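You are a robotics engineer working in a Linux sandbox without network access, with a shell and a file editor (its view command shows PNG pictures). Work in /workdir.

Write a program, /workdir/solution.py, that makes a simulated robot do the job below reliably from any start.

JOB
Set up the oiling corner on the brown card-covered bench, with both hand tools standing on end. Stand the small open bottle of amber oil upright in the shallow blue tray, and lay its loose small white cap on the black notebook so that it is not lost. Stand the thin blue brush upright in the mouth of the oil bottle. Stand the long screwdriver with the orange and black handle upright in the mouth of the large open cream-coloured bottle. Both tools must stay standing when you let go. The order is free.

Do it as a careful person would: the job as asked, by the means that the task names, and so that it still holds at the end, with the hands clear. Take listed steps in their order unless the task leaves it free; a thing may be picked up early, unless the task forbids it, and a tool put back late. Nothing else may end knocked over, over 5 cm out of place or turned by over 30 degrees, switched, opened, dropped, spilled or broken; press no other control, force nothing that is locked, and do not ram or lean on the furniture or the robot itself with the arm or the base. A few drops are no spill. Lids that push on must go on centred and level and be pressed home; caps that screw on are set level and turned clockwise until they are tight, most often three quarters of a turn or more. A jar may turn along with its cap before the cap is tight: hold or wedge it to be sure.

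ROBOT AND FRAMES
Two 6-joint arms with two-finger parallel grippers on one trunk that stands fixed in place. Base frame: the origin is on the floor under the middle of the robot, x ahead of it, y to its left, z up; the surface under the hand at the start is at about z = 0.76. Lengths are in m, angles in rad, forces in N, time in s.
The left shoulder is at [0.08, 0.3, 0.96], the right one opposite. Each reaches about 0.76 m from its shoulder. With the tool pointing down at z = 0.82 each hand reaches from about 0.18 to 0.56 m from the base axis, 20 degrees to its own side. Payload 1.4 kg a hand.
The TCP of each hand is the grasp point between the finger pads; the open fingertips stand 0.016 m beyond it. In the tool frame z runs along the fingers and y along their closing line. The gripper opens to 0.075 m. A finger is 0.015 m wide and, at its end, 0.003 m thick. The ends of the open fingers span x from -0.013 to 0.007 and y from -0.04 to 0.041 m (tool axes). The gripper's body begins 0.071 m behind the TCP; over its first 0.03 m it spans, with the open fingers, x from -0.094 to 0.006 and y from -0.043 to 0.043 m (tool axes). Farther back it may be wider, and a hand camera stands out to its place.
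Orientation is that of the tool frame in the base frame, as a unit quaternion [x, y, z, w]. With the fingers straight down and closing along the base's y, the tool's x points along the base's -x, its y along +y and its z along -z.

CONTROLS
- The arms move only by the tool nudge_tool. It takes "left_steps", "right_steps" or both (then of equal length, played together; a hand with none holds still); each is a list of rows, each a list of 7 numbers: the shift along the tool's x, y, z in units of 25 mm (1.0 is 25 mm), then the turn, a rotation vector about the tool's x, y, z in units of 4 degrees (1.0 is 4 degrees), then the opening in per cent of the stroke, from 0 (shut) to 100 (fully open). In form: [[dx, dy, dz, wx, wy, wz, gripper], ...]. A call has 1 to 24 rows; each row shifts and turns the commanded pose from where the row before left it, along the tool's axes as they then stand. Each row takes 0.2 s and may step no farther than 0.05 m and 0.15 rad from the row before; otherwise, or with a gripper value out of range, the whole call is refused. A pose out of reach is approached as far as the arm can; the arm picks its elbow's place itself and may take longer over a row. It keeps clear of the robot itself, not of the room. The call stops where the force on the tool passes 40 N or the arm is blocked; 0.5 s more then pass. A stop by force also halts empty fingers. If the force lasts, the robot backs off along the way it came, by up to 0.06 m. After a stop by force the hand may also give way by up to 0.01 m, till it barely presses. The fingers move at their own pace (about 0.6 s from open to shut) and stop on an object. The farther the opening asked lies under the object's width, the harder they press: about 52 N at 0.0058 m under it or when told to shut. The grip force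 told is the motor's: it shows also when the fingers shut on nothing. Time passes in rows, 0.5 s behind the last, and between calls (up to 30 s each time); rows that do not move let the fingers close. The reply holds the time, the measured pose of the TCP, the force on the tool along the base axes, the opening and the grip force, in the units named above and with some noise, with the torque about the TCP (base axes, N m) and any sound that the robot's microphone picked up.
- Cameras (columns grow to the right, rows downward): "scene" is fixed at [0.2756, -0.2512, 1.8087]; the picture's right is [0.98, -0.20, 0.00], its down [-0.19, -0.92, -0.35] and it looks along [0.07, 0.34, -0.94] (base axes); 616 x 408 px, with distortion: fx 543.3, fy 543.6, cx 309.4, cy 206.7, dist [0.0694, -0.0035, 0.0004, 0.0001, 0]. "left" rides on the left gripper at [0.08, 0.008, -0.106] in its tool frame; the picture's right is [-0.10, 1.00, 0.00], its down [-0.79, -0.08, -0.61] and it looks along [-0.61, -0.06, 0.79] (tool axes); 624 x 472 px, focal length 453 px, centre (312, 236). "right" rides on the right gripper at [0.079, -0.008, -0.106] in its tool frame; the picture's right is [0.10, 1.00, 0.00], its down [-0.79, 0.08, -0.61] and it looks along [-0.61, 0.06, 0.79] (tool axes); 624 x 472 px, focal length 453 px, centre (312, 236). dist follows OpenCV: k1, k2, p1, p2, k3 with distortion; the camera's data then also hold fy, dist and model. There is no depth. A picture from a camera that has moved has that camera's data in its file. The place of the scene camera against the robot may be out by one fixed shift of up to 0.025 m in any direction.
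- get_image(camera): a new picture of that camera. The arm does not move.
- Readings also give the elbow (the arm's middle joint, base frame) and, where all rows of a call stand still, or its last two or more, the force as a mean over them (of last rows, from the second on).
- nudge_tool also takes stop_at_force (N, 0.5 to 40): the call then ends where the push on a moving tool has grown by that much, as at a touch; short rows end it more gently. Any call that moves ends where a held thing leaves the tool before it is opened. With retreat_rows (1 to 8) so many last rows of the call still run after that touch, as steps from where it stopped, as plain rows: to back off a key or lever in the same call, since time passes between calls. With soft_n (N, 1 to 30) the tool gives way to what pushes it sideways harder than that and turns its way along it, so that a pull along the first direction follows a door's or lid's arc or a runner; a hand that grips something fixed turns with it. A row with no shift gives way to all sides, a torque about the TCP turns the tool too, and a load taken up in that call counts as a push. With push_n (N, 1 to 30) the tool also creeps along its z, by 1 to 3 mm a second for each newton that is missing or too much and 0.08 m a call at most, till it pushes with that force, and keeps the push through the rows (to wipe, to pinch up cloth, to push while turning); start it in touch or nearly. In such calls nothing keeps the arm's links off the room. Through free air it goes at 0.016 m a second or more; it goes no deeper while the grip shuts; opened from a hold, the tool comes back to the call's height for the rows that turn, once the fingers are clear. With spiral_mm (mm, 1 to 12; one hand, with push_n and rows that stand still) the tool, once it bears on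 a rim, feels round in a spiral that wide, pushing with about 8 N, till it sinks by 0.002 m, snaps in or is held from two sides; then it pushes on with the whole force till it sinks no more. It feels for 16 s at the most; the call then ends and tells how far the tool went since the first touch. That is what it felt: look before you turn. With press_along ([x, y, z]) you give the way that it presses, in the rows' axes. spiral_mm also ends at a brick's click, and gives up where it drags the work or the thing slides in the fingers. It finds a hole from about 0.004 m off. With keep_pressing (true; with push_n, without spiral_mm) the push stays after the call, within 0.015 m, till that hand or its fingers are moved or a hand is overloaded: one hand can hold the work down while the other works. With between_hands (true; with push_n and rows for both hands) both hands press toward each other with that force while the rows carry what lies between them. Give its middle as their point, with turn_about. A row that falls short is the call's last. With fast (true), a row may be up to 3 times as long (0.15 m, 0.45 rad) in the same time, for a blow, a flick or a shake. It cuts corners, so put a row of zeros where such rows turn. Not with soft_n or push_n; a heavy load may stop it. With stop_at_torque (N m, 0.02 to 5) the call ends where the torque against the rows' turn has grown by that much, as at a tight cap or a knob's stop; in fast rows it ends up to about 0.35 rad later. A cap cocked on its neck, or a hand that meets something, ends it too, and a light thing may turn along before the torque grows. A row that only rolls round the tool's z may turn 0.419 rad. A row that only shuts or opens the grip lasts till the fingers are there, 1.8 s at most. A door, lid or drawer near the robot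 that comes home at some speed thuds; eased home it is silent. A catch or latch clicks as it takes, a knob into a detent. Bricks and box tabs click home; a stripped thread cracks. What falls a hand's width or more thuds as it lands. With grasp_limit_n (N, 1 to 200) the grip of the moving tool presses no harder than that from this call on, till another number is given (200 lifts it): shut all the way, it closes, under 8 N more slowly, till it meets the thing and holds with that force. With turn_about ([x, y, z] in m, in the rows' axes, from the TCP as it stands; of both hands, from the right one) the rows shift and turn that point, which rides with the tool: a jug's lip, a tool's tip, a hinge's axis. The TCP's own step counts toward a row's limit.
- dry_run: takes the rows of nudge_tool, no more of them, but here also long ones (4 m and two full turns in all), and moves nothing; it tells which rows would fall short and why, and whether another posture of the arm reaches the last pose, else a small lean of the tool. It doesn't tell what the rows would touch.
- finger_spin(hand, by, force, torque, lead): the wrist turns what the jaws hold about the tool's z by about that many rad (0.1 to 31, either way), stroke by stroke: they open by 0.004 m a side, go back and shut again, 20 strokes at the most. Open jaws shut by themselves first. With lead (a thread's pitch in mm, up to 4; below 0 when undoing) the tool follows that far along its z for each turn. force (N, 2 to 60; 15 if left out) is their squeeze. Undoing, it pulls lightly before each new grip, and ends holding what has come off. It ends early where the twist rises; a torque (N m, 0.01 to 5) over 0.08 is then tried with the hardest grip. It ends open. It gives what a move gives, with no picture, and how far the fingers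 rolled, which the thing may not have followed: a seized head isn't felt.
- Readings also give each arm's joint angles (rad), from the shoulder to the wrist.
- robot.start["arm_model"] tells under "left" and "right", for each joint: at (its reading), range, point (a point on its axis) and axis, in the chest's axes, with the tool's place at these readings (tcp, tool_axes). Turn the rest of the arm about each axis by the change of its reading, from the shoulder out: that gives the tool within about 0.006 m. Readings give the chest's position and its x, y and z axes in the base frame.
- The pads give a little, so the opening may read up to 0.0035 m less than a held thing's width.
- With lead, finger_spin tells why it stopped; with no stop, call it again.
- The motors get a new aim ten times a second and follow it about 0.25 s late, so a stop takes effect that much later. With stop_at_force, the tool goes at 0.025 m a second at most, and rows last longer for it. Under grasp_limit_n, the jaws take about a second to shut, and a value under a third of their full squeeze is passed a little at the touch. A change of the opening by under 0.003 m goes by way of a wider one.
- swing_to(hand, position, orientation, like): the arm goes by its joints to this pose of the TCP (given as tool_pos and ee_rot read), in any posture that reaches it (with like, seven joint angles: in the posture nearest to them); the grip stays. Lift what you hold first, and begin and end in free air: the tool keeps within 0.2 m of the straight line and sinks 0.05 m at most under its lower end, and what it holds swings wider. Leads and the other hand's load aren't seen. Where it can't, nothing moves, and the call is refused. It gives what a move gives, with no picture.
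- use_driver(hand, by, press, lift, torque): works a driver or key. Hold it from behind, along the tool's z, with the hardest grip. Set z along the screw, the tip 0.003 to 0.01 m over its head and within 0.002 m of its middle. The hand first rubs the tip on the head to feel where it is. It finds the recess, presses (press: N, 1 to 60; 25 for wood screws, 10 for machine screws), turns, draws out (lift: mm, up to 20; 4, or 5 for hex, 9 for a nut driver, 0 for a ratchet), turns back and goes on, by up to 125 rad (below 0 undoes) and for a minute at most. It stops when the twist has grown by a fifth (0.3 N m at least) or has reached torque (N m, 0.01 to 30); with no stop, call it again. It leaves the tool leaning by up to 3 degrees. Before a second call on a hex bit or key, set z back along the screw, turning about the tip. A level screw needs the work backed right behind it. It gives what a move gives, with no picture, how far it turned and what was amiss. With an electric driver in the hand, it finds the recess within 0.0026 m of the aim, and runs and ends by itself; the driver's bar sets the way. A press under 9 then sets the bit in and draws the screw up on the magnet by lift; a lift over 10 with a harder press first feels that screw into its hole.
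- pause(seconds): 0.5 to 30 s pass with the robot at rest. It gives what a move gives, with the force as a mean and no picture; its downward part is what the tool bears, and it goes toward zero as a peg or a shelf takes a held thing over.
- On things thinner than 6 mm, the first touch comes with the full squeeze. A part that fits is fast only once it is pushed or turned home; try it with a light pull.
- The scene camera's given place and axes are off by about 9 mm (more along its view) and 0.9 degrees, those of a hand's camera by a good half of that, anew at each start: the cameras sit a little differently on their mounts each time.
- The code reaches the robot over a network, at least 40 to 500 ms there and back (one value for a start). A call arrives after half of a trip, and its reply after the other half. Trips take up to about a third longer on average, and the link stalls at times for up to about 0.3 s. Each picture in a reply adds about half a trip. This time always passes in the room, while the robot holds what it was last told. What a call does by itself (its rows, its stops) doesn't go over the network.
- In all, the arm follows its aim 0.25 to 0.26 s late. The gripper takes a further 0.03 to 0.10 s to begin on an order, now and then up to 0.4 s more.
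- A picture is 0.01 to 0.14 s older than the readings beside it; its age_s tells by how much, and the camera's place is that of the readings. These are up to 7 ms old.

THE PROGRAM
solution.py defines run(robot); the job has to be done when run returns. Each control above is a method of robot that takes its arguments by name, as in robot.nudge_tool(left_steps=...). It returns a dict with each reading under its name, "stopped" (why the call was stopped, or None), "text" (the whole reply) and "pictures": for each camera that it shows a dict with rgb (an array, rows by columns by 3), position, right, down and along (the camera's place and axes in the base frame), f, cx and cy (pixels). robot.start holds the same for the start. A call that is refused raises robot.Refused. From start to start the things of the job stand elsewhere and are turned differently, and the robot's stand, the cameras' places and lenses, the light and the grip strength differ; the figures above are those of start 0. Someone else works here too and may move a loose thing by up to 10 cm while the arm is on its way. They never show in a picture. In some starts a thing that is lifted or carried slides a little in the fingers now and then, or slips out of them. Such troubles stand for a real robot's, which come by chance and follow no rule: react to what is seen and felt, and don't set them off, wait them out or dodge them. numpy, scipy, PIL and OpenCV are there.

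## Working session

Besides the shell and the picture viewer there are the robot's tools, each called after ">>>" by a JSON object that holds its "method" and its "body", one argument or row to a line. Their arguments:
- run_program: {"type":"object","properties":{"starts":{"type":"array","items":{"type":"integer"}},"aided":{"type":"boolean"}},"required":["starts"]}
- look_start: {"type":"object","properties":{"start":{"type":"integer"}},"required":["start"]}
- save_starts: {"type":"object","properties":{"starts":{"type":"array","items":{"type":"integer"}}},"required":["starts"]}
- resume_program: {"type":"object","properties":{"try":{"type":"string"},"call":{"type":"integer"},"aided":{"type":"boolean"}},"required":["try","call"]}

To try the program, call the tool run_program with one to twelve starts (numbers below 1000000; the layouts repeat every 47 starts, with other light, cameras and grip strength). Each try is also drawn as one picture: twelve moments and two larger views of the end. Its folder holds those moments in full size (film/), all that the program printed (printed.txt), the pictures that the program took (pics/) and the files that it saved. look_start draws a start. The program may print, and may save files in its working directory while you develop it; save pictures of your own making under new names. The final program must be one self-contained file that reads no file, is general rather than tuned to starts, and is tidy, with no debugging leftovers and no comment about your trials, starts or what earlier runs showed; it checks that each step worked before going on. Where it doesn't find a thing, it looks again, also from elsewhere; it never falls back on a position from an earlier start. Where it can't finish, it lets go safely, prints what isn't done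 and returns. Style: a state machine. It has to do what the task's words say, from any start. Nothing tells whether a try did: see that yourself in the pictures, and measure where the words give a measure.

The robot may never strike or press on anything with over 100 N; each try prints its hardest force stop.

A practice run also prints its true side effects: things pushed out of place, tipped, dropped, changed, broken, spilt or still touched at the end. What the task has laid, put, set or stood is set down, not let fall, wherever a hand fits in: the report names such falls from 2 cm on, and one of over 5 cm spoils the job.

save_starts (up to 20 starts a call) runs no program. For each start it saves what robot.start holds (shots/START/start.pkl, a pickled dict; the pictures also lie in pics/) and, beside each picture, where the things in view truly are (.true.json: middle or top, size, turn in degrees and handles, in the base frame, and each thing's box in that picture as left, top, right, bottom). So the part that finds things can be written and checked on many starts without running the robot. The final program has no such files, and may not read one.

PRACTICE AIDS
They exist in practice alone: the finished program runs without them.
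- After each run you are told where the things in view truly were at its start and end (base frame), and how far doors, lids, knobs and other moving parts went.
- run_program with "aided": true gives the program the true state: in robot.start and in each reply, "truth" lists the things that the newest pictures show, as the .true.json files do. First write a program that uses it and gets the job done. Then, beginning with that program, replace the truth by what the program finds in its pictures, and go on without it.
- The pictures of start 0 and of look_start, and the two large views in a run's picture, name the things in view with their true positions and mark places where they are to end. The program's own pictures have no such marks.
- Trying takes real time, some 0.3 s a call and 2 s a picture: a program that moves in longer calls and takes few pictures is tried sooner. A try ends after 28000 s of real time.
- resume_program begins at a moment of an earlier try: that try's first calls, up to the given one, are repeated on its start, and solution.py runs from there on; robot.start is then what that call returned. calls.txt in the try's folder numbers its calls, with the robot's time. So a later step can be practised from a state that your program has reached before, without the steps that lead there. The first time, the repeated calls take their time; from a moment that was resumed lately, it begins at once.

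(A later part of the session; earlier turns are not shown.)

>>> {"method": "run_program", "body": {
  "starts": [31,32,33,34,35,36,37,38],
  "aided": true
}}

```text
start 31: the program ran to its end; ended at 480 s after 247 calls; force stops 0; side effects: none; picture: runs/024_start31/film.png
truly, at the start (base frame, m): small oil bottle middle [0.596, -0.3, 0.809], turned -128.0 degrees; bobbin tray middle [0.47, -0.04, 0.769], turned 90.0 degrees; small lint brush middle [0.324, -0.15, 0.764], turned -9.0 degrees; cross screwdriver middle [0.286, 0.004, 0.777], turned 109.0 degrees; large glue bottle middle [0.508, -0.174, 0.846], turned 98.0 degrees; lid middle [0.37, 0.01, 0.768], turned 90.0 degrees; tally book middle [0.288, 0.259, 0.768], turned -175.0 degrees; masking tape roll middle [0.432, -0.25, 0.782], turned 90.0 degrees; shoe upper middle [0.578, 0.161, 0.829], its own corners [[0.586, 0.243, 0.813], [0.522, 0.222, 0.814], [0.567, 0.062, 0.813], [0.644, 0.087, 0.811]], 100% lying open; shoe upper middle [0.577, 0.161, 0.826], its own corners [[0.586, 0.243, 0.811], [0.522, 0.222, 0.81], [0.567, 0.062, 0.81], [0.643, 0.087, 0.809]], 100% lying open; shoe upper middle [0.577, 0.161, 0.824], its own corners [[0.586, 0.243, 0.807], [0.522, 0.222, 0.808], [0.567, 0.062, 0.807], [0.643, 0.087, 0.807]], 100% lying open; shoe upper middle [0.577, 0.161, 0.821], its own corners [[0.586, 0.243, 0.805], [0.522, 0.222, 0.805], [0.567, 0.062, 0.804], [0.643, 0.087, 0.804]], 100% lying open; shoe upper middle [0.578, 0.161, 0.818], its own corners [[0.586, 0.243, 0.802], [0.522, 0.222, 0.802], [0.568, 0.062, 0.802], [0.643, 0.087, 0.802]], 100% lying open; shoe upper middle [0.578, 0.161, 0.816], its own corners [[0.586, 0.243, 0.8], [0.523, 0.222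, 0.8], [0.568, 0.062, 0.8], [0.643, 0.087, 0.8]], 100% lying open; strap snippet middle [0.378, -0.062, 0.762], its own corners [[0.386, -0.071, 0.762], [0.383, -0.052, 0.762], [0.369, -0.054, 0.762], [0.372, -0.073, 0.762]], 100% lying open; red basket middle [0.627, 0.146, 0.814], turned 108.0 degrees
truly, at the end (base frame, m): small oil bottle middle [0.47, -0.041, 0.814], turned -91.0 degrees; bobbin tray middle [0.47, -0.04, 0.769], turned 90.0 degrees; small lint brush middle [0.471, -0.04, 0.825], turned 143.0 degrees; cross screwdriver middle [0.504, -0.171, 0.93], turned -175.0 degrees; large glue bottle middle [0.508, -0.174, 0.846], turned 98.0 degrees; lid middle [0.287, 0.257, 0.781], turned 136.0 degrees; tally book middle [0.288, 0.259, 0.768], turned -175.0 degrees; masking tape roll middle [0.432, -0.25, 0.782], turned 90.0 degrees
end t479 calls 247 cpu 73

start 32: the program ran to its end; ended at 642 s after 329 calls; force stops 0; side effects: none; picture: runs/024_start32/film.png
truly, at the start (base frame, m): small oil bottle middle [0.619, -0.35, 0.809], turned -90.0 degrees; bobbin tray middle [0.52, -0.09, 0.769], turned 90.0 degrees; small lint brush middle [0.438, -0.149, 0.766], turned 78.0 degrees; cross screwdriver middle [0.325, -0.125, 0.777], turned 98.0 degrees; large glue bottle middle [0.62, -0.249, 0.846], turned -5.0 degrees; lid middle [0.42, -0.04, 0.768], turned 90.0 degrees; tally book middle [0.369, 0.139, 0.768], turned -175.0 degrees; shoe upper middle [0.628, 0.111, 0.829], its own corners [[0.636, 0.193, 0.813], [0.572, 0.172, 0.814], [0.617, 0.012, 0.813], [0.694, 0.037, 0.811]], 100% lying open; shoe upper middle [0.627, 0.111, 0.826], its own corners [[0.636, 0.193, 0.811], [0.572, 0.172, 0.81],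 [0.617, 0.012, 0.81], [0.693, 0.037, 0.809]], 100% lying open; shoe upper middle [0.627, 0.111, 0.824], its own corners [[0.636, 0.193, 0.807], [0.572, 0.172, 0.808], [0.617, 0.012, 0.807], [0.693, 0.037, 0.807]], 100% lying open; shoe upper middle [0.627, 0.111, 0.821], its own corners [[0.636, 0.193, 0.805], [0.572, 0.172, 0.805], [0.617, 0.012, 0.804], [0.693, 0.037, 0.804]], 100% lying open; shoe upper middle [0.628, 0.111, 0.818], its own corners [[0.636, 0.193, 0.802], [0.572, 0.172, 0.802], [0.618, 0.012, 0.802], [0.693, 0.037, 0.802]], 100% lying open; shoe upper middle [0.628, 0.111, 0.816], its own corners [[0.636, 0.193, 0.8], [0.573, 0.172, 0.8], [0.618, 0.012, 0.8], [0.693, 0.037, 0.8]], 100% lying open; red basket middle [0.677, 0.096, 0.814], turned 108.0 degrees; black insole board pack middle [0.677, 0.096, 0.782], turned 108.0 degrees; masking tape roll middle [0.482, -0.3, 0.782], turned 90.0 degrees
truly, at the end (base frame, m): small oil bottle middle [0.521, -0.091, 0.814], turned -54.0 degrees; bobbin tray middle [0.52, -0.09, 0.769], turned 90.0 degrees; small lint brush middle [0.523, -0.09, 0.825], turned -179.0 degrees; cross screwdriver middle [0.619, -0.249, 0.93], turned 171.0 degrees; large glue bottle middle [0.62, -0.249, 0.846], turned -5.0 degrees; lid middle [0.369, 0.136, 0.781], turned 132.0 degrees; tally book middle [0.369, 0.139, 0.768], turned -175.0 degrees; masking tape roll middle [0.482, -0.3, 0.782], turned 90.0 degrees
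reach: things have moved about the screwdriver
end t641 calls 329 cpu 79

start 33: the program ran to its end; ended at 670 s after 303 calls; force stops 0; side effects: none; picture: runs/024_start33/film.png
truly, at the start (base frame, m): small oil bottle middle [0.696, -0.142, 0.809], turned 90.0 degrees; bobbin tray middle [0.52, 0.01, 0.769], turned 90.0 degrees; small lint brush middle [0.389, -0.193, 0.764], turned 118.0 degrees; cross screwdriver middle [0.35, -0.02, 0.777], turned 90.0 degrees; large glue bottle middle [0.599, -0.202, 0.846], turned -55.0 degrees; lid middle [0.42, 0.06, 0.768], turned 90.0 degrees; tally book middle [0.358, 0.275, 0.768], turned -154.0 degrees; masking tape roll middle [0.482, -0.2, 0.782], turned 90.0 degrees; shoe upper middle [0.628, 0.211, 0.829], its own corners [[0.636, 0.293, 0.813], [0.572, 0.272, 0.814], [0.617, 0.112, 0.813], [0.694, 0.137, 0.811]], 100% lying open; shoe upper middle [0.627, 0.211, 0.826], its own corners [[0.636, 0.293, 0.811], [0.572, 0.272, 0.81], [0.617, 0.112, 0.81], [0.693, 0.137, 0.809]], 100% lying open; shoe upper middle [0.627, 0.211, 0.824], its own corners [[0.636, 0.293, 0.807], [0.572, 0.272, 0.808], [0.617, 0.112, 0.807], [0.693, 0.137, 0.807]], 100% lying open; shoe upper middle [0.627, 0.211, 0.821], its own corners [[0.636, 0.293, 0.805], [0.572, 0.272, 0.805], [0.617, 0.112, 0.804], [0.693, 0.137, 0.804]], 100% lying open; shoe upper middle [0.628, 0.211, 0.818], its own corners [[0.636, 0.293, 0.802], [0.572, 0.272, 0.802], [0.618, 0.112, 0.802], [0.693, 0.137, 0.802]], 100% lying open; shoe upper middle [0.628, 0.211, 0.816], its own corners [[0.636, 0.293, 0.8], [0.573, 0.272, 0.8], [0.618, 0.112, 0.8], [0.693, 0.137, 0.8]], 100% lying open; red basket middle [0.677, 0.196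, 0.814], turned 108.0 degrees; strap snippet middle [0.428, -0.012, 0.762], its own corners [[0.436, -0.021, 0.762], [0.433, -0.002, 0.762], [0.419, -0.004, 0.762], [0.422, -0.023, 0.762]], 100% lying open
truly, at the end (base frame, m): small oil bottle middle [0.517, 0.011, 0.814], turned 90.0 degrees; bobbin tray middle [0.52, 0.01, 0.769], turned 90.0 degrees; small lint brush middle [0.518, 0.01, 0.825], turned 180.0 degrees; cross screwdriver middle [0.584, -0.236, 0.93], turned 41.0 degrees; large glue bottle middle [0.585, -0.238, 0.846], turned -57.0 degrees; lid middle [0.354, 0.272, 0.781], turned 134.0 degrees; tally book middle [0.358, 0.275, 0.768], turned -154.0 degrees
end t669 calls 303 cpu 80

start 34: the program ran to its end; ended at 517 s after 241 calls; force stops 0; side effects: none; picture: runs/024_start34/film.png
truly, at the start (base frame, m): small oil bottle middle [0.607, -0.266, 0.809], turned 54.0 degrees; bobbin tray middle [0.47, -0.04, 0.769], turned 90.0 degrees; small lint brush middle [0.395, -0.076, 0.766], turned 98.0 degrees; cross screwdriver middle [0.285, -0.124, 0.775], turned 78.0 degrees; large glue bottle middle [0.508, -0.174, 0.846], turned 98.0 degrees; lid middle [0.37, 0.01, 0.768], turned 90.0 degrees; tally book middle [0.308, 0.195, 0.768], turned 8.0 degrees; masking tape roll middle [0.432, -0.25, 0.782], turned 90.0 degrees; shoe upper middle [0.578, 0.161, 0.829], its own corners [[0.586, 0.243, 0.813], [0.522, 0.222, 0.814], [0.567, 0.062, 0.813], [0.644, 0.087, 0.811]], 100% lying open; shoe upper middle [0.577, 0.161, 0.826], its own corners [[0.586, 0.243, 0.811], [0.522, 0.222, 0.81], [0.567, 0.062, 0.81], [0.643, 0.087, 0.809]], 100% lying open; shoe upper middle [0.577, 0.161, 0.824], its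 own corners [[0.586, 0.243, 0.807], [0.522, 0.222, 0.808], [0.567, 0.062, 0.807], [0.643, 0.087, 0.807]], 100% lying open; shoe upper middle [0.577, 0.161, 0.821], its own corners [[0.586, 0.243, 0.805], [0.522, 0.222, 0.805], [0.567, 0.062, 0.804], [0.643, 0.087, 0.804]], 100% lying open; shoe upper middle [0.578, 0.161, 0.818], its own corners [[0.586, 0.243, 0.802], [0.522, 0.222, 0.802], [0.568, 0.062, 0.802], [0.643, 0.087, 0.802]], 100% lying open; shoe upper middle [0.578, 0.161, 0.816], its own corners [[0.586, 0.243, 0.8], [0.523, 0.222, 0.8], [0.568, 0.062, 0.8], [0.643, 0.087, 0.8]], 100% lying open; strap snippet middle [0.378, -0.062, 0.762], its own corners [[0.386, -0.071, 0.762], [0.383, -0.052, 0.762], [0.369, -0.054, 0.762], [0.372, -0.073, 0.762]], 100% lying open; red basket middle [0.627, 0.146, 0.814], turned 108.0 degrees
truly, at the end (base frame, m): small oil bottle middle [0.47, -0.039, 0.814], turned 78.0 degrees; bobbin tray middle [0.47, -0.04, 0.769], turned 90.0 degrees; small lint brush middle [0.471, -0.038, 0.825], turned 180.0 degrees; cross screwdriver middle [0.506, -0.174, 0.93], turned -164.0 degrees; large glue bottle middle [0.508, -0.174, 0.846], turned 98.0 degrees; lid middle [0.31, 0.192, 0.781], turned 113.0 degrees; tally book middle [0.308, 0.195, 0.768], turned 8.0 degrees; masking tape roll middle [0.432, -0.25, 0.782], turned 90.0 degrees
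end t517 calls 241 cpu 83

start 35: the program ran to its end; ended at 389 s after 199 calls; force stops 0; side effects: none; picture: runs/024_start35/film.png
truly, at the start (base frame, m): small oil bottle middle [0.601, -0.29, 0.809], turned -5.0 degrees; bobbin tray middle [0.47, -0.09, 0.769], turned 90.0 degrees; small lint brush middle [0.407, -0.203, 0.764], turned -37.0 degrees; cross screwdriver middle [0.295, -0.106, 0.777], turned 101.0 degrees; large glue bottle middle [0.508, -0.224, 0.846], turned 98.0 degrees; lid middle [0.37, -0.04, 0.768], turned 90.0 degrees; tally book middle [0.315, 0.14, 0.768], turned -160.0 degrees; masking tape roll middle [0.432, -0.3, 0.782], turned 90.0 degrees; strap snippet middle [0.378, -0.112, 0.762], its own corners [[0.386, -0.121, 0.762], [0.383, -0.102, 0.762], [0.369, -0.104, 0.762], [0.372, -0.123, 0.762]], 100% lying open; shoe upper middle [0.578, 0.111, 0.829], its own corners [[0.586, 0.193, 0.813], [0.522, 0.172, 0.814], [0.567, 0.012, 0.813], [0.644, 0.037, 0.811]], 100% lying open; shoe upper middle [0.577, 0.111, 0.826], its own corners [[0.586, 0.193, 0.811], [0.522, 0.172, 0.81], [0.567, 0.012, 0.81], [0.643, 0.037, 0.809]], 100% lying open; shoe upper middle [0.577, 0.111, 0.824], its own corners [[0.586, 0.193, 0.807], [0.522, 0.172, 0.808], [0.567, 0.012, 0.807], [0.643, 0.037, 0.807]], 100% lying open; shoe upper middle [0.577, 0.111, 0.821], its own corners [[0.586, 0.193, 0.805], [0.522, 0.172, 0.805], [0.567, 0.012, 0.804], [0.643, 0.037, 0.804]], 100% lying open; small tape roll middle [0.675, -0.317, 0.766], turned 90.0 degrees; red basket middle [0.627, 0.096, 0.814], turned 108.0 degrees; strap snippet middle [0.692, -0.256, 0.761], its own corners [[0.694, -0.267, 0.761], [0.699,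 -0.249, 0.762], [0.69, -0.244, 0.762], [0.685, -0.263, 0.761]], 100% lying open
truly, at the end (base frame, m): small oil bottle middle [0.47, -0.088, 0.814], turned 28.0 degrees; bobbin tray middle [0.47, -0.09, 0.769], turned 90.0 degrees; small lint brush middle [0.47, -0.089, 0.825], turned 180.0 degrees; cross screwdriver middle [0.506, -0.222, 0.93], turned 143.0 degrees; large glue bottle middle [0.508, -0.224, 0.846], turned 98.0 degrees; lid middle [0.317, 0.138, 0.781], turned 125.0 degrees; tally book middle [0.315, 0.14, 0.768], turned -160.0 degrees; masking tape roll middle [0.432, -0.3, 0.782], turned 90.0 degrees
end t388 calls 199 cpu 63

start 36: the program ran to its end; ended at 643 s after 314 calls; force stops 0; side effects: none; picture: runs/024_start36/film.png
truly, at the start (base frame, m): small oil bottle middle [0.646, -0.142, 0.809], turned 90.0 degrees; bobbin tray middle [0.47, 0.01, 0.769], turned 90.0 degrees; small lint brush middle [0.335, 0.033, 0.766], turned 92.0 degrees; cross screwdriver middle [0.265, -0.014, 0.777], turned 89.0 degrees; large glue bottle middle [0.549, -0.159, 0.846], turned 123.0 degrees; lid middle [0.37, 0.06, 0.768], turned 90.0 degrees; tally book middle [0.312, 0.284, 0.768], turned 155.0 degrees; masking tape roll middle [0.432, -0.2, 0.782], turned 90.0 degrees; shoe upper middle [0.578, 0.211, 0.829], its own corners [[0.586, 0.293, 0.813], [0.522, 0.272, 0.814], [0.567, 0.112, 0.813], [0.644, 0.137, 0.811]], 100% lying open; shoe upper middle [0.577, 0.211, 0.826], its own corners [[0.586, 0.293, 0.811], [0.522, 0.272, 0.81], [0.567, 0.112, 0.81], [0.643, 0.137, 0.809]], 100% lying open; shoe upper middle [0.577, 0.211, 0.824], its own corners [[0.586, 0.293, 0.807], [0.522, 0.272, 0.808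], [0.567, 0.112, 0.807], [0.643, 0.137, 0.807]], 100% lying open; shoe upper middle [0.577, 0.211, 0.821], its own corners [[0.586, 0.293, 0.805], [0.522, 0.272, 0.805], [0.567, 0.112, 0.804], [0.643, 0.137, 0.804]], 100% lying open; shoe upper middle [0.578, 0.211, 0.818], its own corners [[0.586, 0.293, 0.802], [0.522, 0.272, 0.802], [0.568, 0.112, 0.802], [0.643, 0.137, 0.802]], 100% lying open; shoe upper middle [0.578, 0.211, 0.816], its own corners [[0.586, 0.293, 0.8], [0.523, 0.272, 0.8], [0.568, 0.112, 0.8], [0.643, 0.137, 0.8]], 100% lying open; red basket middle [0.627, 0.196, 0.814], turned 108.0 degrees; black insole board pack middle [0.627, 0.196, 0.782], turned 108.0 degrees
truly, at the end (base frame, m): small oil bottle middle [0.469, 0.012, 0.814], turned 117.0 degrees; bobbin tray middle [0.47, 0.01, 0.769], turned 90.0 degrees; small lint brush middle [0.471, 0.013, 0.825], turned 180.0 degrees; cross screwdriver middle [0.511, -0.138, 0.93], turned 157.0 degrees; large glue bottle middle [0.515, -0.142, 0.846], turned 123.0 degrees; lid middle [0.312, 0.286, 0.781], turned 148.0 degrees; tally book middle [0.312, 0.284, 0.768], turned 155.0 degrees
reach: the white cap seems to have been moved
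end t642 calls 314 cpu 104

start 37: the program ran to its end; ended at 797 s after 459 calls; force stops 0; side effects: none; picture: runs/024_start37/film.png
truly, at the start (base frame, m): small oil bottle middle [0.654, -0.197, 0.809], turned -5.0 degrees; bobbin tray middle [0.47, -0.04, 0.769], turned 90.0 degrees; small lint brush middle [0.388, -0.154, 0.764], turned -41.0 degrees; cross screwdriver middle [0.292, -0.056, 0.777], turned -80.0 degrees; large glue bottle middle [0.545, -0.193, 0.846], turned -4.0 degrees; lid middle [0.37, 0.01, 0.768], turned 90.0 degrees; tally book middle [0.311, 0.189, 0.768], turned -169.0 degrees; masking tape roll middle [0.432, -0.25, 0.782], turned 90.0 degrees; shoe upper middle [0.578, 0.161, 0.829], its own corners [[0.586, 0.243, 0.813], [0.522, 0.222, 0.814], [0.567, 0.062, 0.813], [0.644, 0.087, 0.811]], 100% lying open; shoe upper middle [0.577, 0.161, 0.826], its own corners [[0.586, 0.243, 0.811], [0.522, 0.222, 0.81], [0.567, 0.062, 0.81], [0.643, 0.087, 0.809]], 100% lying open; shoe upper middle [0.577, 0.161, 0.824], its own corners [[0.586, 0.243, 0.807], [0.522, 0.222, 0.808], [0.567, 0.062, 0.807], [0.643, 0.087, 0.807]], 100% lying open; shoe upper middle [0.577, 0.161, 0.821], its own corners [[0.586, 0.243, 0.805], [0.522, 0.222, 0.805], [0.567, 0.062, 0.804], [0.643, 0.087, 0.804]], 100% lying open; shoe upper middle [0.578, 0.161, 0.818], its own corners [[0.586, 0.243, 0.802], [0.522, 0.222, 0.802], [0.568, 0.062, 0.802], [0.643, 0.087, 0.802]], 100% lying open; shoe upper middle [0.578, 0.161, 0.816], its own corners [[0.586, 0.243, 0.8], [0.523, 0.222, 0.8], [0.568, 0.062, 0.8], [0.643, 0.087, 0.8]], 100% lying open; strap snippet middle [0.378, -0.062, 0.762], its own corners [[0.386,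 -0.071, 0.762], [0.383, -0.052, 0.762], [0.369, -0.054, 0.762], [0.372, -0.073, 0.762]], 100% lying open; red basket middle [0.627, 0.146, 0.814], turned 108.0 degrees
truly, at the end (base frame, m): small oil bottle middle [0.474, -0.04, 0.814], turned 39.0 degrees; bobbin tray middle [0.47, -0.04, 0.769], turned 90.0 degrees; small lint brush middle [0.476, -0.041, 0.824], turned 180.0 degrees; cross screwdriver middle [0.509, -0.178, 0.929], turned -101.0 degrees; large glue bottle middle [0.511, -0.176, 0.846], turned -3.0 degrees; lid middle [0.309, 0.187, 0.781], turned 86.0 degrees; tally book middle [0.311, 0.189, 0.768], turned -169.0 degrees; masking tape roll middle [0.432, -0.25, 0.782], turned 90.0 degrees
end t797 calls 459 cpu 118

start 38: the program ran to its end; ended at 469 s after 206 calls; force stops 0; side effects: none; picture: runs/024_start38/film.png
truly, at the start (base frame, m): small oil bottle middle [0.626, -0.245, 0.809], turned -72.0 degrees; bobbin tray middle [0.47, -0.09, 0.769], turned 90.0 degrees; small lint brush middle [0.384, -0.184, 0.765], turned 78.0 degrees; cross screwdriver middle [0.308, -0.21, 0.775], turned -106.0 degrees; large glue bottle middle [0.488, -0.196, 0.846], turned -4.0 degrees; lid middle [0.37, -0.04, 0.768], turned 90.0 degrees; tally book middle [0.283, 0.099, 0.768], turned 1.0 degrees; masking tape roll middle [0.432, -0.3, 0.782], turned 90.0 degrees; strap snippet middle [0.378, -0.112, 0.762], its own corners [[0.386, -0.121, 0.762], [0.383, -0.102, 0.762], [0.369, -0.104, 0.762], [0.372, -0.123, 0.762]], 100% lying open; shoe upper middle [0.578, 0.111, 0.829], its own corners [[0.586, 0.193, 0.813], [0.522, 0.172, 0.814], [0.567, 0.012, 0.813], [0.644, 0.037, 0.811]], 100% lying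 open; shoe upper middle [0.577, 0.111, 0.826], its own corners [[0.586, 0.193, 0.811], [0.522, 0.172, 0.81], [0.567, 0.012, 0.81], [0.643, 0.037, 0.809]], 100% lying open; shoe upper middle [0.577, 0.111, 0.824], its own corners [[0.586, 0.193, 0.807], [0.522, 0.172, 0.808], [0.567, 0.012, 0.807], [0.643, 0.037, 0.807]], 100% lying open; shoe upper middle [0.577, 0.111, 0.821], its own corners [[0.586, 0.193, 0.805], [0.522, 0.172, 0.805], [0.567, 0.012, 0.804], [0.643, 0.037, 0.804]], 100% lying open; shoe upper middle [0.578, 0.111, 0.816], its own corners [[0.586, 0.193, 0.8], [0.523, 0.172, 0.8], [0.568, 0.012, 0.8], [0.643, 0.037, 0.8]], 100% lying open; small tape roll middle [0.675, -0.317, 0.766], turned 90.0 degrees; red basket middle [0.627, 0.096, 0.814], turned 108.0 degrees
truly, at the end (base frame, m): small oil bottle middle [0.472, -0.094, 0.814], turned -117.0 degrees; bobbin tray middle [0.47, -0.09, 0.769], turned 90.0 degrees; small lint brush middle [0.472, -0.097, 0.825], turned -180.0 degrees; cross screwdriver middle [0.486, -0.199, 0.928], turned 168.0 degrees; large glue bottle middle [0.488, -0.196, 0.846], turned -4.0 degrees; lid middle [0.284, 0.1, 0.781], turned 105.0 degrees; tally book middle [0.283, 0.099, 0.768], turned 1.0 degrees; masking tape roll middle [0.432, -0.3, 0.782], turned 90.0 degrees
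end t468 calls 206 cpu 61
```

```bash
cd /workdir; export OMP_NUM_THREADS=1 OPENBLAS_NUM_THREADS=1; cd tools; python t_truth.py 024 2>&1 | cut -c1-200; python t_oil.py 024; for s in 31 32 33 34 35 36 37 38; do echo $s $(grep -h "lean" ../runs/024_start$s/dev.txt | sed 's/.*lean//' | tr '\n' ' '); done
```

```text
024_start31
  END oil-tray [ 0. -1.] cap-nb [-1. -2. 13.] brush [ 1.  1. 11.] 88 scr [-4.  3. 84.] 87
024_start32
  END oil-tray [ 1. -1.] cap-nb [ 0. -3. 13.] brush [ 2.  1. 11.] 90 scr [-1.  0. 84.] 88
024_start33
  END oil-tray [-3.  1.] cap-nb [-4. -3. 13.] brush [ 1. -1. 11.] 90 scr [-1.  2. 84.] 90
024_start34
  END oil-tray [0. 1.] cap-nb [ 2. -3. 13.] brush [ 1.  1. 11.] 90 scr [-2.  0. 84.] 89
024_start35
  END oil-tray [0. 2.] cap-nb [ 2. -2. 13.] brush [ 0. -1. 11.] 90 scr [-2.  2. 84.] 88
024_start36
  END oil-tray [-1.  2.] cap-nb [ 0.  2. 13.] brush [ 2.  1. 11.] 90 scr [-4.  4. 84.] 86
024_start37
  L82 c299 grasp/screwdriver glue [ 0.511 -0.176  0.846 -4.   ] d [ 0. -2.  0. -2.]
  END oil-tray [4. 0.] cap-nb [-2. -2. 13.] brush [ 2. -1. 10.] 90 scr [-2. -2. 83.] 93
024_start38
  END oil-tray [ 2. -4.] cap-nb [ 1.  1. 13.] brush [ 0. -3. 11.] 90 scr [-2. -3. 82.] 89
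024 31 own-[2,-3,2] own-[3,3,5] s-[3,3,5] l+[2,2,0] l+[1,4,2] | est[1,1,6] w49 end [0,-1]
024 32 own-[3,-1,3] own-[3,3,1] s-[3,3,1] l+[0,1,-1] l+[0,1,0] | est[2,-1,5] w50 end [1,-1]
024 33 own-[4,-7,2] own-[4,-1,3] s-[4,-1,3] l+[2,0,-1] l+[1,1,1] | est[-1,0,5] w21 end [-3,1]
024 34 own-[3,-1,1] own-[2,2,3] s-[2,2,3] l+[0,-2,-2] l+[1,-1,0] | est[-1,2,4] w51 end [0,1]
024 35 own-[3,-1,4] own-[1,5,2] s-[1,5,2] l+[3,-2,0] l+[2,-2,-1] | est[2,1,4] w21 end [0,2]
024 36 own-[2,1,3] own-[3,1,2] s-[3,1,3] l+[3,0,2] l+[2,1,3] | est[0,3,6] w21 end [-1,2]
024 37 own-[1,0,3] own-[0,1,1] s-[0,1,2] l+[1,1,2] l+[1,1,2] | est[3,1,7] w21 end [4,0]
024 38 own-[4,0,-1] own-[2,1,-2] s-[2,1,-2] l+[-2,3,-2] l+[0,5,2] | est[1,1,6] w50 end [2,-4]
31 0.3 2.0 2.0 2.0 1.9
32 0.2 0.2 15.1 0.2 1.3 1.7 2.0 2.2
33 0.0 0.1 2.9 3.2 3.3 3.4
34 0.5 2.2 2.3 2.5 2.6
35 0.9 2.0 2.4 2.7 2.8
36 0.2 0.2 2.0 2.0 2.0 2.0
37 0.4 0.4 0.4 0.4 0.5 10.1 10.1 10.0 9.9
38 0.4 3.4 3.9 4.3 4.6
```

View /workdir/runs/024_start37/film.png

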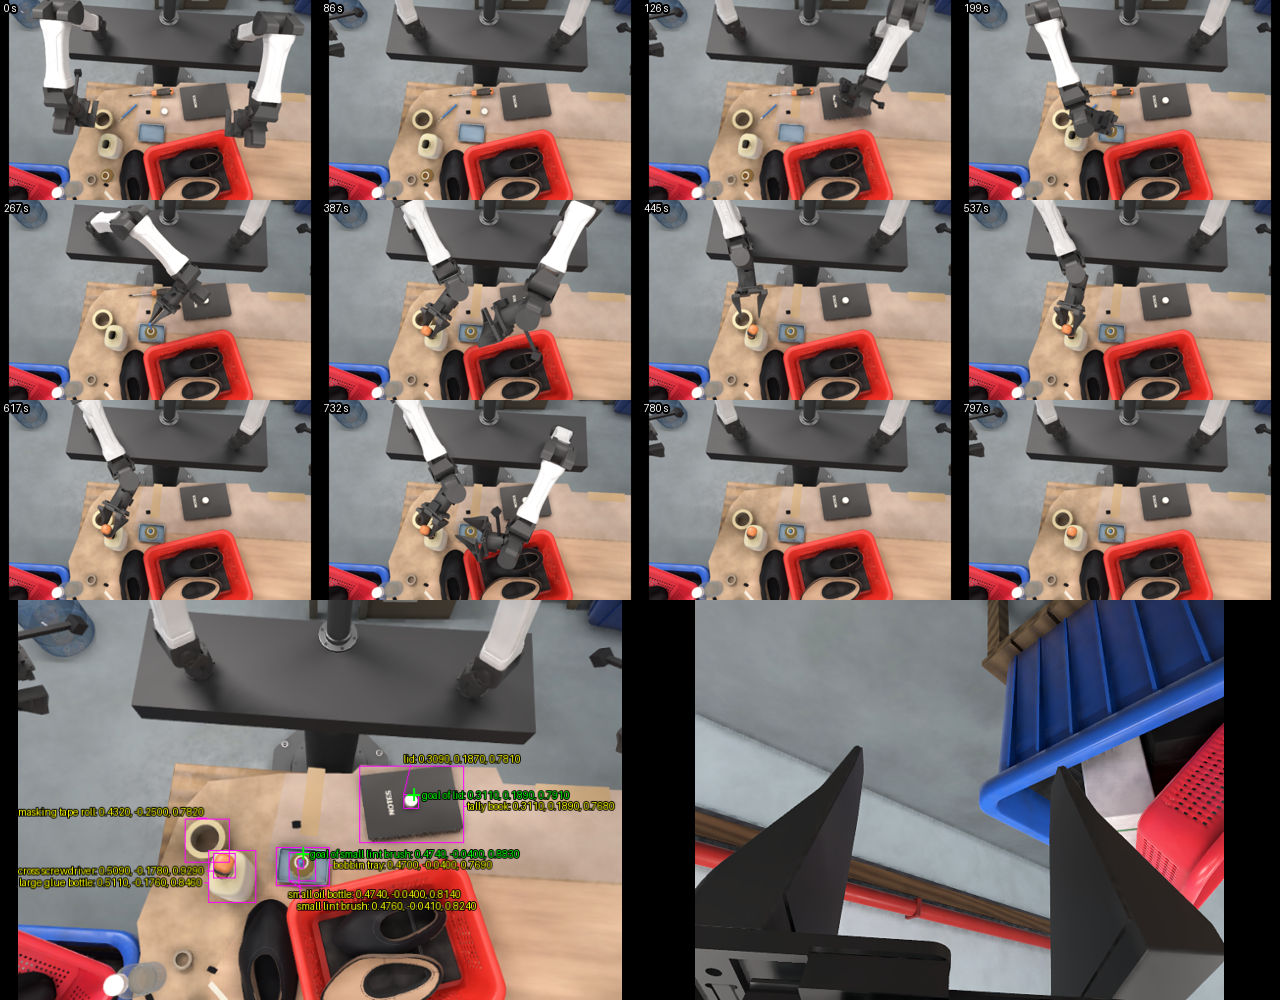

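```bash
cd /workdir; export OMP_NUM_THREADS=1 OPENBLAS_NUM_THREADS=1; cd tools; cat t_lean.py; python t_lean.py 024 2>&1 | cut -c1-250; grep -n -A200 "GRASP screwdriver" ../runs/024_start37/dev.txt | cut -c1-150 | head -120
```

```text
# the screwdriver at release and afterwards, in the bottle's axes (long, narrow); the truth's axis offset (3 mm, 3 deg) is taken out
exec(open('/workdir/tools/lg.py').read())
rows=[]
for d in sorted(x.split('/')[-1] for a in sys.argv[1:] for x in glob.glob('/workdir/runs/'+a+('' if 'start' in a else '*')) if glob.glob(x+'/log.pkl')):
    R=Run(d)
    for s in R.S:
        if s[2]!='let_go' or s[3]!='screwdriver': continue
        W=restore(s[4]); h,(n,g)=next(iter(W.held.items()))
        if n!='screwdriver' or W[n].r[2,0]>-.7: continue
        T0={};T1=None
        for i,e in enumerate(R.L):
            t=R.truth(i)
            if e[1]<=s[1]:
                T0.update(t)
                if n in t: last=i
            elif n in t and T1 is None: T1=t[n]
        if T1 is None: continue
        tcp=W.tcp(h); a=unit(tcp.r[:,2]*[1,1,0]); G=spin(2,np.radians(T0['glue']['yaw'])).T[:2]
        ax=lambda t:unit(np.array(t['handles'][0])-t['centre']); deg=lambda v:np.degrees(np.arcsin(G@v))
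        skew=ax(T0[n])+R.world(last,True)[n].r[:,0]
        off=W[n].p-W['glue'].to_world(np.array([[0,0,.171]]))[0]; o=G@off*1e3; L=deg(ax(T1)-skew); k=np.sign(G[1]@a)
        v=([e[2] for e in R.log if e[0]=='variant' and e[1]<=s[1]] or [9])[-1]
        rows.append(((v,o[1]*k),'v%d '%v+'%s %2s hand/long %2.0f est long %4.1f narrow %4.1f z %4.1f tilt0 %s -> long %3.0f narrow %3.0f | true total %2.0f z%d'%(d[:3],d[9:],np.degrees(np.arccos(abs(G[0]@a))),o[0],o[1]*k,off[2]*1e3,(deg(-W[n].r[:,0])*[1,k]).round().astype(int),L[0],L[1]*k,np.degrees(np.arccos(ax(T1)[2])),round(1e3*(T1['centre'][2]-.846)))))
for _,r in sorted(rows): print(r)
v9 024 33 hand/long  4 est long -0.8 narrow -1.2 z  0.0 tilt0 [0 0] -> long  -9 narrow -10 | true total 12 z83
v9 024 32 hand/long 31 est long  1.6 narrow -1.1 z -0.2 tilt0 [0 0] -> long   0 narrow  15 | true total 15 z83
v9 024 32 hand/long  1 est long  2.3 narrow -1.1 z  0.3 tilt0 [-1  0] -> long  -9 narrow   8 | true total 11 z84
v9 024 37 hand/long  5 est long  1.4 narrow -1.0 z -0.6 tilt0 [0 0] -> long  -2 narrow -12 | true total 10 z83
v9 024 34 hand/long 34 est long -1.2 narrow -0.8 z -0.5 tilt0 [1 0] -> long   2 narrow   2 | true total  3 z84
v9 024 37 hand/long 28 est long  0.5 narrow -0.6 z  0.3 tilt0 [0 0] -> long  -2 narrow -14 | true total 12 z83
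v9 024 37 hand/long 15 est long  1.6 narrow -0.5 z  0.9 tilt0 [0 0] -> long   2 narrow  17 | true total 15 z83
v9 024 36 hand/long 35 est long -0.3 narrow -0.5 z -1.4 tilt0 [0 0] -> long   0 narrow   3 | true total  4 z84
v9 024 36 hand/long 12 est long -1.8 narrow -0.3 z  0.1 tilt0 [0 0] -> long   1 narrow  12 | true total 13 z84
v9 024 31 hand/long 57 est long -0.5 narrow -0.1 z -2.2 tilt0 [0 0] -> long  -0 narrow   2 | true total  5 z84
v9 024 38 hand/long 64 est long -0.4 narrow -0.1 z -2.4 tilt0 [0 0] -> long   3 narrow  -3 | true total  3 z82
v9 024 37 hand/long 31 est long  2.0 narrow  0.1 z  0.4 tilt0 [-1  0] -> long  -3 narrow -11 | true total 12 z83
v9 024 37 hand/long 20 est long  1.5 narrow  0.5 z -0.2 tilt0 [-1  0] -> long  -2 narrow -11 | true total  9 z83
v9 024 33 hand/long 49 est long  0.5 narrow  0.8 z -1.0 tilt0 [0 0] -> long  -0 narrow   0 | true total  0 z84
v9 024 35 hand/long 46 est long  1.3 narrow  0.9 z -0.8 tilt0 [1 0] -> long   1 narrow  -1 | true total  3 z84
v9 024 32 hand/long 68 est long  1.6 narrow  1.8 z -0.7 tilt0 [0 0] -> long  -0 narrow  -2 | true total  3 z84
144:GRASP screwdriver c183 t343 cpu64  
145-      settle 4.0: 40.0 7.0 1.1 strain 9.5 err [ 0.2 -0.1  1.1]
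146-   L53 c187 r not-0.46/0.2 scr+0.86/0.5
147-CARRY screwdriver c187 t347 cpu64 width 0.0328 
148-   L54 c190 r scr+0.85/0.5
149-ALIGN screwdriver c190 t359 cpu65 width 0.0328 
150-   L55 c191 s tra+0.92/1.0 not+0.98/1.0 glu+0.89/0.7 oil+0.82/0.8 cap+0.94/1.0 bru+0.99/0.6
151-   L56 c193 l glu+0.86/0.9 scr+0.93/0.4
152-   L57 c196 l glu+0.89/0.9 scr+0.95/0.6 bru+1.00/0.6
153-      settle 1.5: 3.0 0.6 strain 6.9 err [-0.1 -0.4  0.4]
154-LOWER screwdriver c197 t375 cpu66  
155-      settle 2.0: 23.2 2.1 1.1 strain 1.1 err [0.  1.  0.2]
156-      settle 2.0: 23.0 1.1 strain 1.8 err [-0.9  0.5  0. ]
157-      settle 2.0: 22.8 2.5 1.8 strain 5.7 err [1.2 1.3 0.4]
158-      settle 2.0: 23.3 2.0 2.1 1.1 strain 13.1 err [-0.4  0.6 -0.8]
159-      settle 2.0: 22.0 2.2 3.2 1.7 strain 9.7 err [ 1.3 -0.8  0.7]
160-   L58 c209 s tra+0.88/0.7 not~0.54/0.2 glu+0.72/0.4 oil+0.80/0.8 bru+0.99/0.6
161-   L59 c210 l glu+0.87/0.7 scr+0.90/0.6 bru+1.00/0.6
162-   L60 c213 l glu+0.87/0.7 scr~0.57/0.3
163-   L61 c215 l tra+0.95/0.9 glu+0.82/0.7 oil+0.91/0.7 scr+0.68/0.4 bru+0.89/0.6
164-      settle 0.8: 7.9 1.0 1.4 1.5 2.0 0.9 1.6 2.7 1.8 strain 13.2 err [-0.   1.6  0.9]
165-      settle 1.5: 6.1 3.7 3.1 2.7 strain 8.4 err [ 1.3 -0.6  2.3]
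166-LET_GO screwdriver c226 t408 cpu69 width 0.0328 
167-CHOOSE screwdriver c228 t411 cpu69  lean 0.4
168-   L62 c231 s tra+0.92/1.0 not+0.99/1.0 glu+0.89/0.5 oil+0.81/0.8 cap+0.95/1.0 scr+0.58/0.8 bru+0.99/0.6
169-FIND screwdriver c231 t421 cpu70  
170-   L63 c234 r glu+0.82/0.5 scr+0.85/0.8 bru+1.00/0.6
171-   L64 c236 r glu+0.89/0.6 oil+0.87/0.5 scr+0.87/0.7 bru+1.00/0.7
172-PLAN screwdriver c236 t431 cpu71  
173-REACH screwdriver c238 t438 cpu73 right screwdriver m1.81 w32 tilt79 
174-   L65 c241 s tra+0.92/1.0 not+0.99/1.0 glu+0.83/0.6 oil+0.80/0.8 cap+0.95/1.0 scr+0.67/0.8 bru+0.99/0.6
175-   L66 c242 r scr+0.89/0.7
176-      settle 3.0: 3.9 1.4 strain 3.4 err [-0.9 -1.1  0.4]
177-      settle 3.0: 37.2 1.2 strain 2.7 err [-1.1  0.3  0.5]
178-   L67 c245 r scr+0.90/0.6
179-      settle 1.7: 15.1 3.7 1.2 strain 3.0 err [ 1.2 -0.1  0.1]
180-      settle 2.0: 7.9 2.0 1.0 strain 5.1 err [-0.6  0.7 -0.2]
181:GRASP screwdriver c249 t453 cpu75  
182-      settle 4.0: 11.0 8.2 0.8 strain 18.8 err [-0.2  0.8  0. ]
183-   L68 c253 r scr+0.79/0.5
184-CARRY screwdriver c253 t456 cpu75 width 0.0330 
185-   L69 c255 r scr+0.81/0.5
186-ALIGN screwdriver c255 t459 cpu75 width 0.0330 
187-   L70 c256 s tra+0.91/1.0 not+0.98/1.0 glu+0.86/0.5 oil+0.79/0.8 cap+0.95/1.0 bru+0.99/0.6
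188-   L71 c258 l glu+0.78/0.6 scr+0.83/0.6
189-   L72 c261 l glu+0.76/0.6 scr+0.80/0.4
190-      settle 1.5: 3.5 0.7 strain 10.6 err [0.1 0.3 0.6]
191-LOWER screwdriver c262 t473 cpu77  
192-      settle 2.0: 2.6 0.5 strain 4.1 err [-0.2  0.2  0.2]
193-   L73 c264 s not+0.97/0.5 glu+0.68/0.4 cap+0.93/0.7
194-   L74 c265 l glu+0.75/0.6 scr+0.81/0.5
195-   L75 c268 l glu+0.69/0.7 scr+0.88/0.6
196-      settle 0.8: 4.4 1.2 1.9 0.9 0.7 strain 4.4 err [ 0.3  0.6 -0.1]
197-      settle 1.5: 5.0 3.2 3.0 3.1 strain 5.6 err [ 1.2 -0.7  2.8]
198-LET_GO screwdriver c275 t489 cpu78 width 0.0330 
199-CHOOSE screwdriver c277 t492 cpu78  lean 0.4
200-   L76 c280 s tra+0.92/1.0 not+0.99/1.0 glu+0.94/0.5 oil+0.81/0.8 cap+0.95/1.0 scr-0.58/0.8 bru+0.99/0.6
201-FIND screwdriver c280 t501 cpu79  
202-   L77 c283 r glu+0.86/0.6 oil+0.87/0.7 scr+0.77/0.7 bru+1.00/0.7
203-   L78 c285 r not+0.95/0.4 glu+0.85/0.6 scr+0.95/0.7
204-PLAN screwdriver c285 t511 cpu81  
205-REACH screwdriver c286 t517 cpu83 right screwdriver m1.83 w32 tilt77 
206-   L79 c289 s tra+0.90/1.0 not+0.99/1.0 glu+0.81/0.6 oil+0.80/0.8 cap+0.95/1.0 scr+0.84/0.8 bru+0.99/0.6
207-   L80 c290 r scr+0.91/0.7
208-      settle 3.0: 4.0 2.8 strain 8.8 err [-2.1 -0.6 -1.7]
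209-      settle 3.0: 37.7 1.3 strain 4.3 err [0.4 0.3 1.2]
210-   L81 c293 r scr+0.88/0.7
211-      settle 1.7: 14.4 1.7 strain 4.4 err [-1.4 -0.2  1. ]
212-      settle 2.0: 10.5 0.7 strain 4.2 err [-0.1  0.7  0.1]
213:GRASP screwdriver c295 t531 cpu85  
214-      settle 4.0: 11.0 9.4 0.5 strain 16.4 err [0.2 0.2 0.4]
215-   L82 c299 r scr+0.85/0.5
216-CARRY screwdriver c299 t534 cpu85 width 0.0315 
217-   L83 c301 r scr+0.83/0.5
218-ALIGN screwdriver c301 t537 cpu85 width 0.0315 
219-   L84 c302 s tra+0.90/1.0 not+0.98/1.0 glu+0.81/0.4 oil+0.79/0.8 cap+0.95/1.0 bru+0.99/0.6
220-   L85 c304 l glu+0.69/0.6 scr+0.84/0.5
221-   L86 c307 l glu+0.79/0.5 scr+0.71/0.4
222-      settle 1.5: 3.7 3.3 1.8 1.8 0.8 strain 11.3 err [0.5 0.1 0.6]
223-LOWER screwdriver c311 t554 cpu87  
224-      settle 2.0: 2.7 2.5 1.8 strain 4.4 err [-0.5 -0.8 -1.6]
225-   L87 c314 s not+0.92/0.4 glu+0.67/0.4
226-   L88 c315 l glu+0.85/0.5 scr+0.76/0.4
227-   L89 c317 l glu+0.78/0.8 oil+0.74/0.4 scr+0.61/0.3 bru+1.00/0.6
228-      settle 0.8: 3.8 1.3 1.5 1.5 1.4 1.2 1.1 0.3 strain 8.7 err [-0.1  0.1 -0.1]
229-      settle 1.5: 4.9 1.8 2.0 1.8 strain 3.4 err [1.  0.7 1.3]
230-LET_GO screwdriver c327 t571 cpu88 width 0.0315 
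231-CHOOSE screwdriver c329 t574 cpu88  lean 0.4
232-   L90 c332 s tra+0.92/1.0 not+0.99/1.0 glu+0.91/0.5 oil+0.81/0.8 cap+0.95/1.0 scr+0.61/0.8 bru+0.98/0.6
233-FIND screwdriver c332 t583 cpu89  
234-   L91 c335 r tra+0.71/0.3 glu+0.84/0.6 scr+0.95/0.6
235-   L92 c337 r glu~0.64/0.6 scr+0.84/0.7
236-PLAN screwdriver c337 t593 cpu91  
237-REACH screwdriver c338 t597 cpu93 right screwdriver m1.89 w32 tilt78 
238-   L93 c341 s tra+0.90/1.0 not+0.98/1.0 glu+0.87/0.6 oil+0.81/0.8 cap+0.95/1.0 scr+0.80/0.8 bru+0.99/0.6
239-   L94 c342 r scr+0.77/0.7
240-      settle 3.0: 2.7 strain 3.2 err [ 0.7  2.3 -1.2]
241-      settle 3.0: 35.8 2.8 strain 3.1 err [-1.2 -1.4  2.1]
242-   L95 c344 r scr+0.76/0.7
243-      settle 1.7: 15.6 1.9 0.6 strain 3.0 err [-0.2 -0.6 -0.1]
244-      settle 2.0: 9.0 1.4 strain 3.8 err [-0.2 -0.7 -1.2]
245:GRASP screwdriver c347 t611 cpu95  
246-      settle 4.0: 11.0 9.6 0.5 strain 16.4 err [ 0.4 -0.2 -0.3]
247-   L96 c351 r scr+0.77/0.5
248-CARRY screwdriver c351 t614 cpu95 width 0.0325 
249-   L97 c353 r scr+0.75/0.5
250-ALIGN screwdriver c353 t616 cpu95 width 0.0325 
251-   L98 c354 s tra+0.91/1.0 not+0.98/1.0 glu+0.75/0.4 oil+0.79/0.8 cap+0.95/1.0 bru+0.99/0.6
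252-   L99 c356 l glu+0.77/0.7 scr+0.88/0.4 bru+1.00/0.4
253-   L100 c359 l glu+0.69/0.5 scr+0.78/0.5
254-      settle 1.5: 8.3 2.3 0.9 strain 13.7 err [-0.5 -0.2  0.7]
255-LOWER screwdriver c361 t634 cpu97  
256-      settle 2.0: 2.7 1.9 strain 2.4 err [ 0.7 -0.5  1.7]
257-   L101 c363 s not+0.94/0.4 glu+0.77/0.4
258-   L102 c364 l glu+0.65/0.5 scr+0.73/0.5
259-   L103 c367 l glu+0.74/0.7 scr+0.70/0.4
260-      settle 0.8: 4.3 1.4 0.9 1.9 2.8 1.4 2.3 2.8 1.0 strain 8.9 err [0.2 0.6 0.8]
261-      settle 1.5: 5.8 3.7 3.4 2.1 strain 7.8 err [ 1.  -0.8  1.7]
262-LET_GO screwdriver c378 t653 cpu99 width 0.0325 
263-CHOOSE screwdriver c380 t656 cpu99  lean 0.4
```

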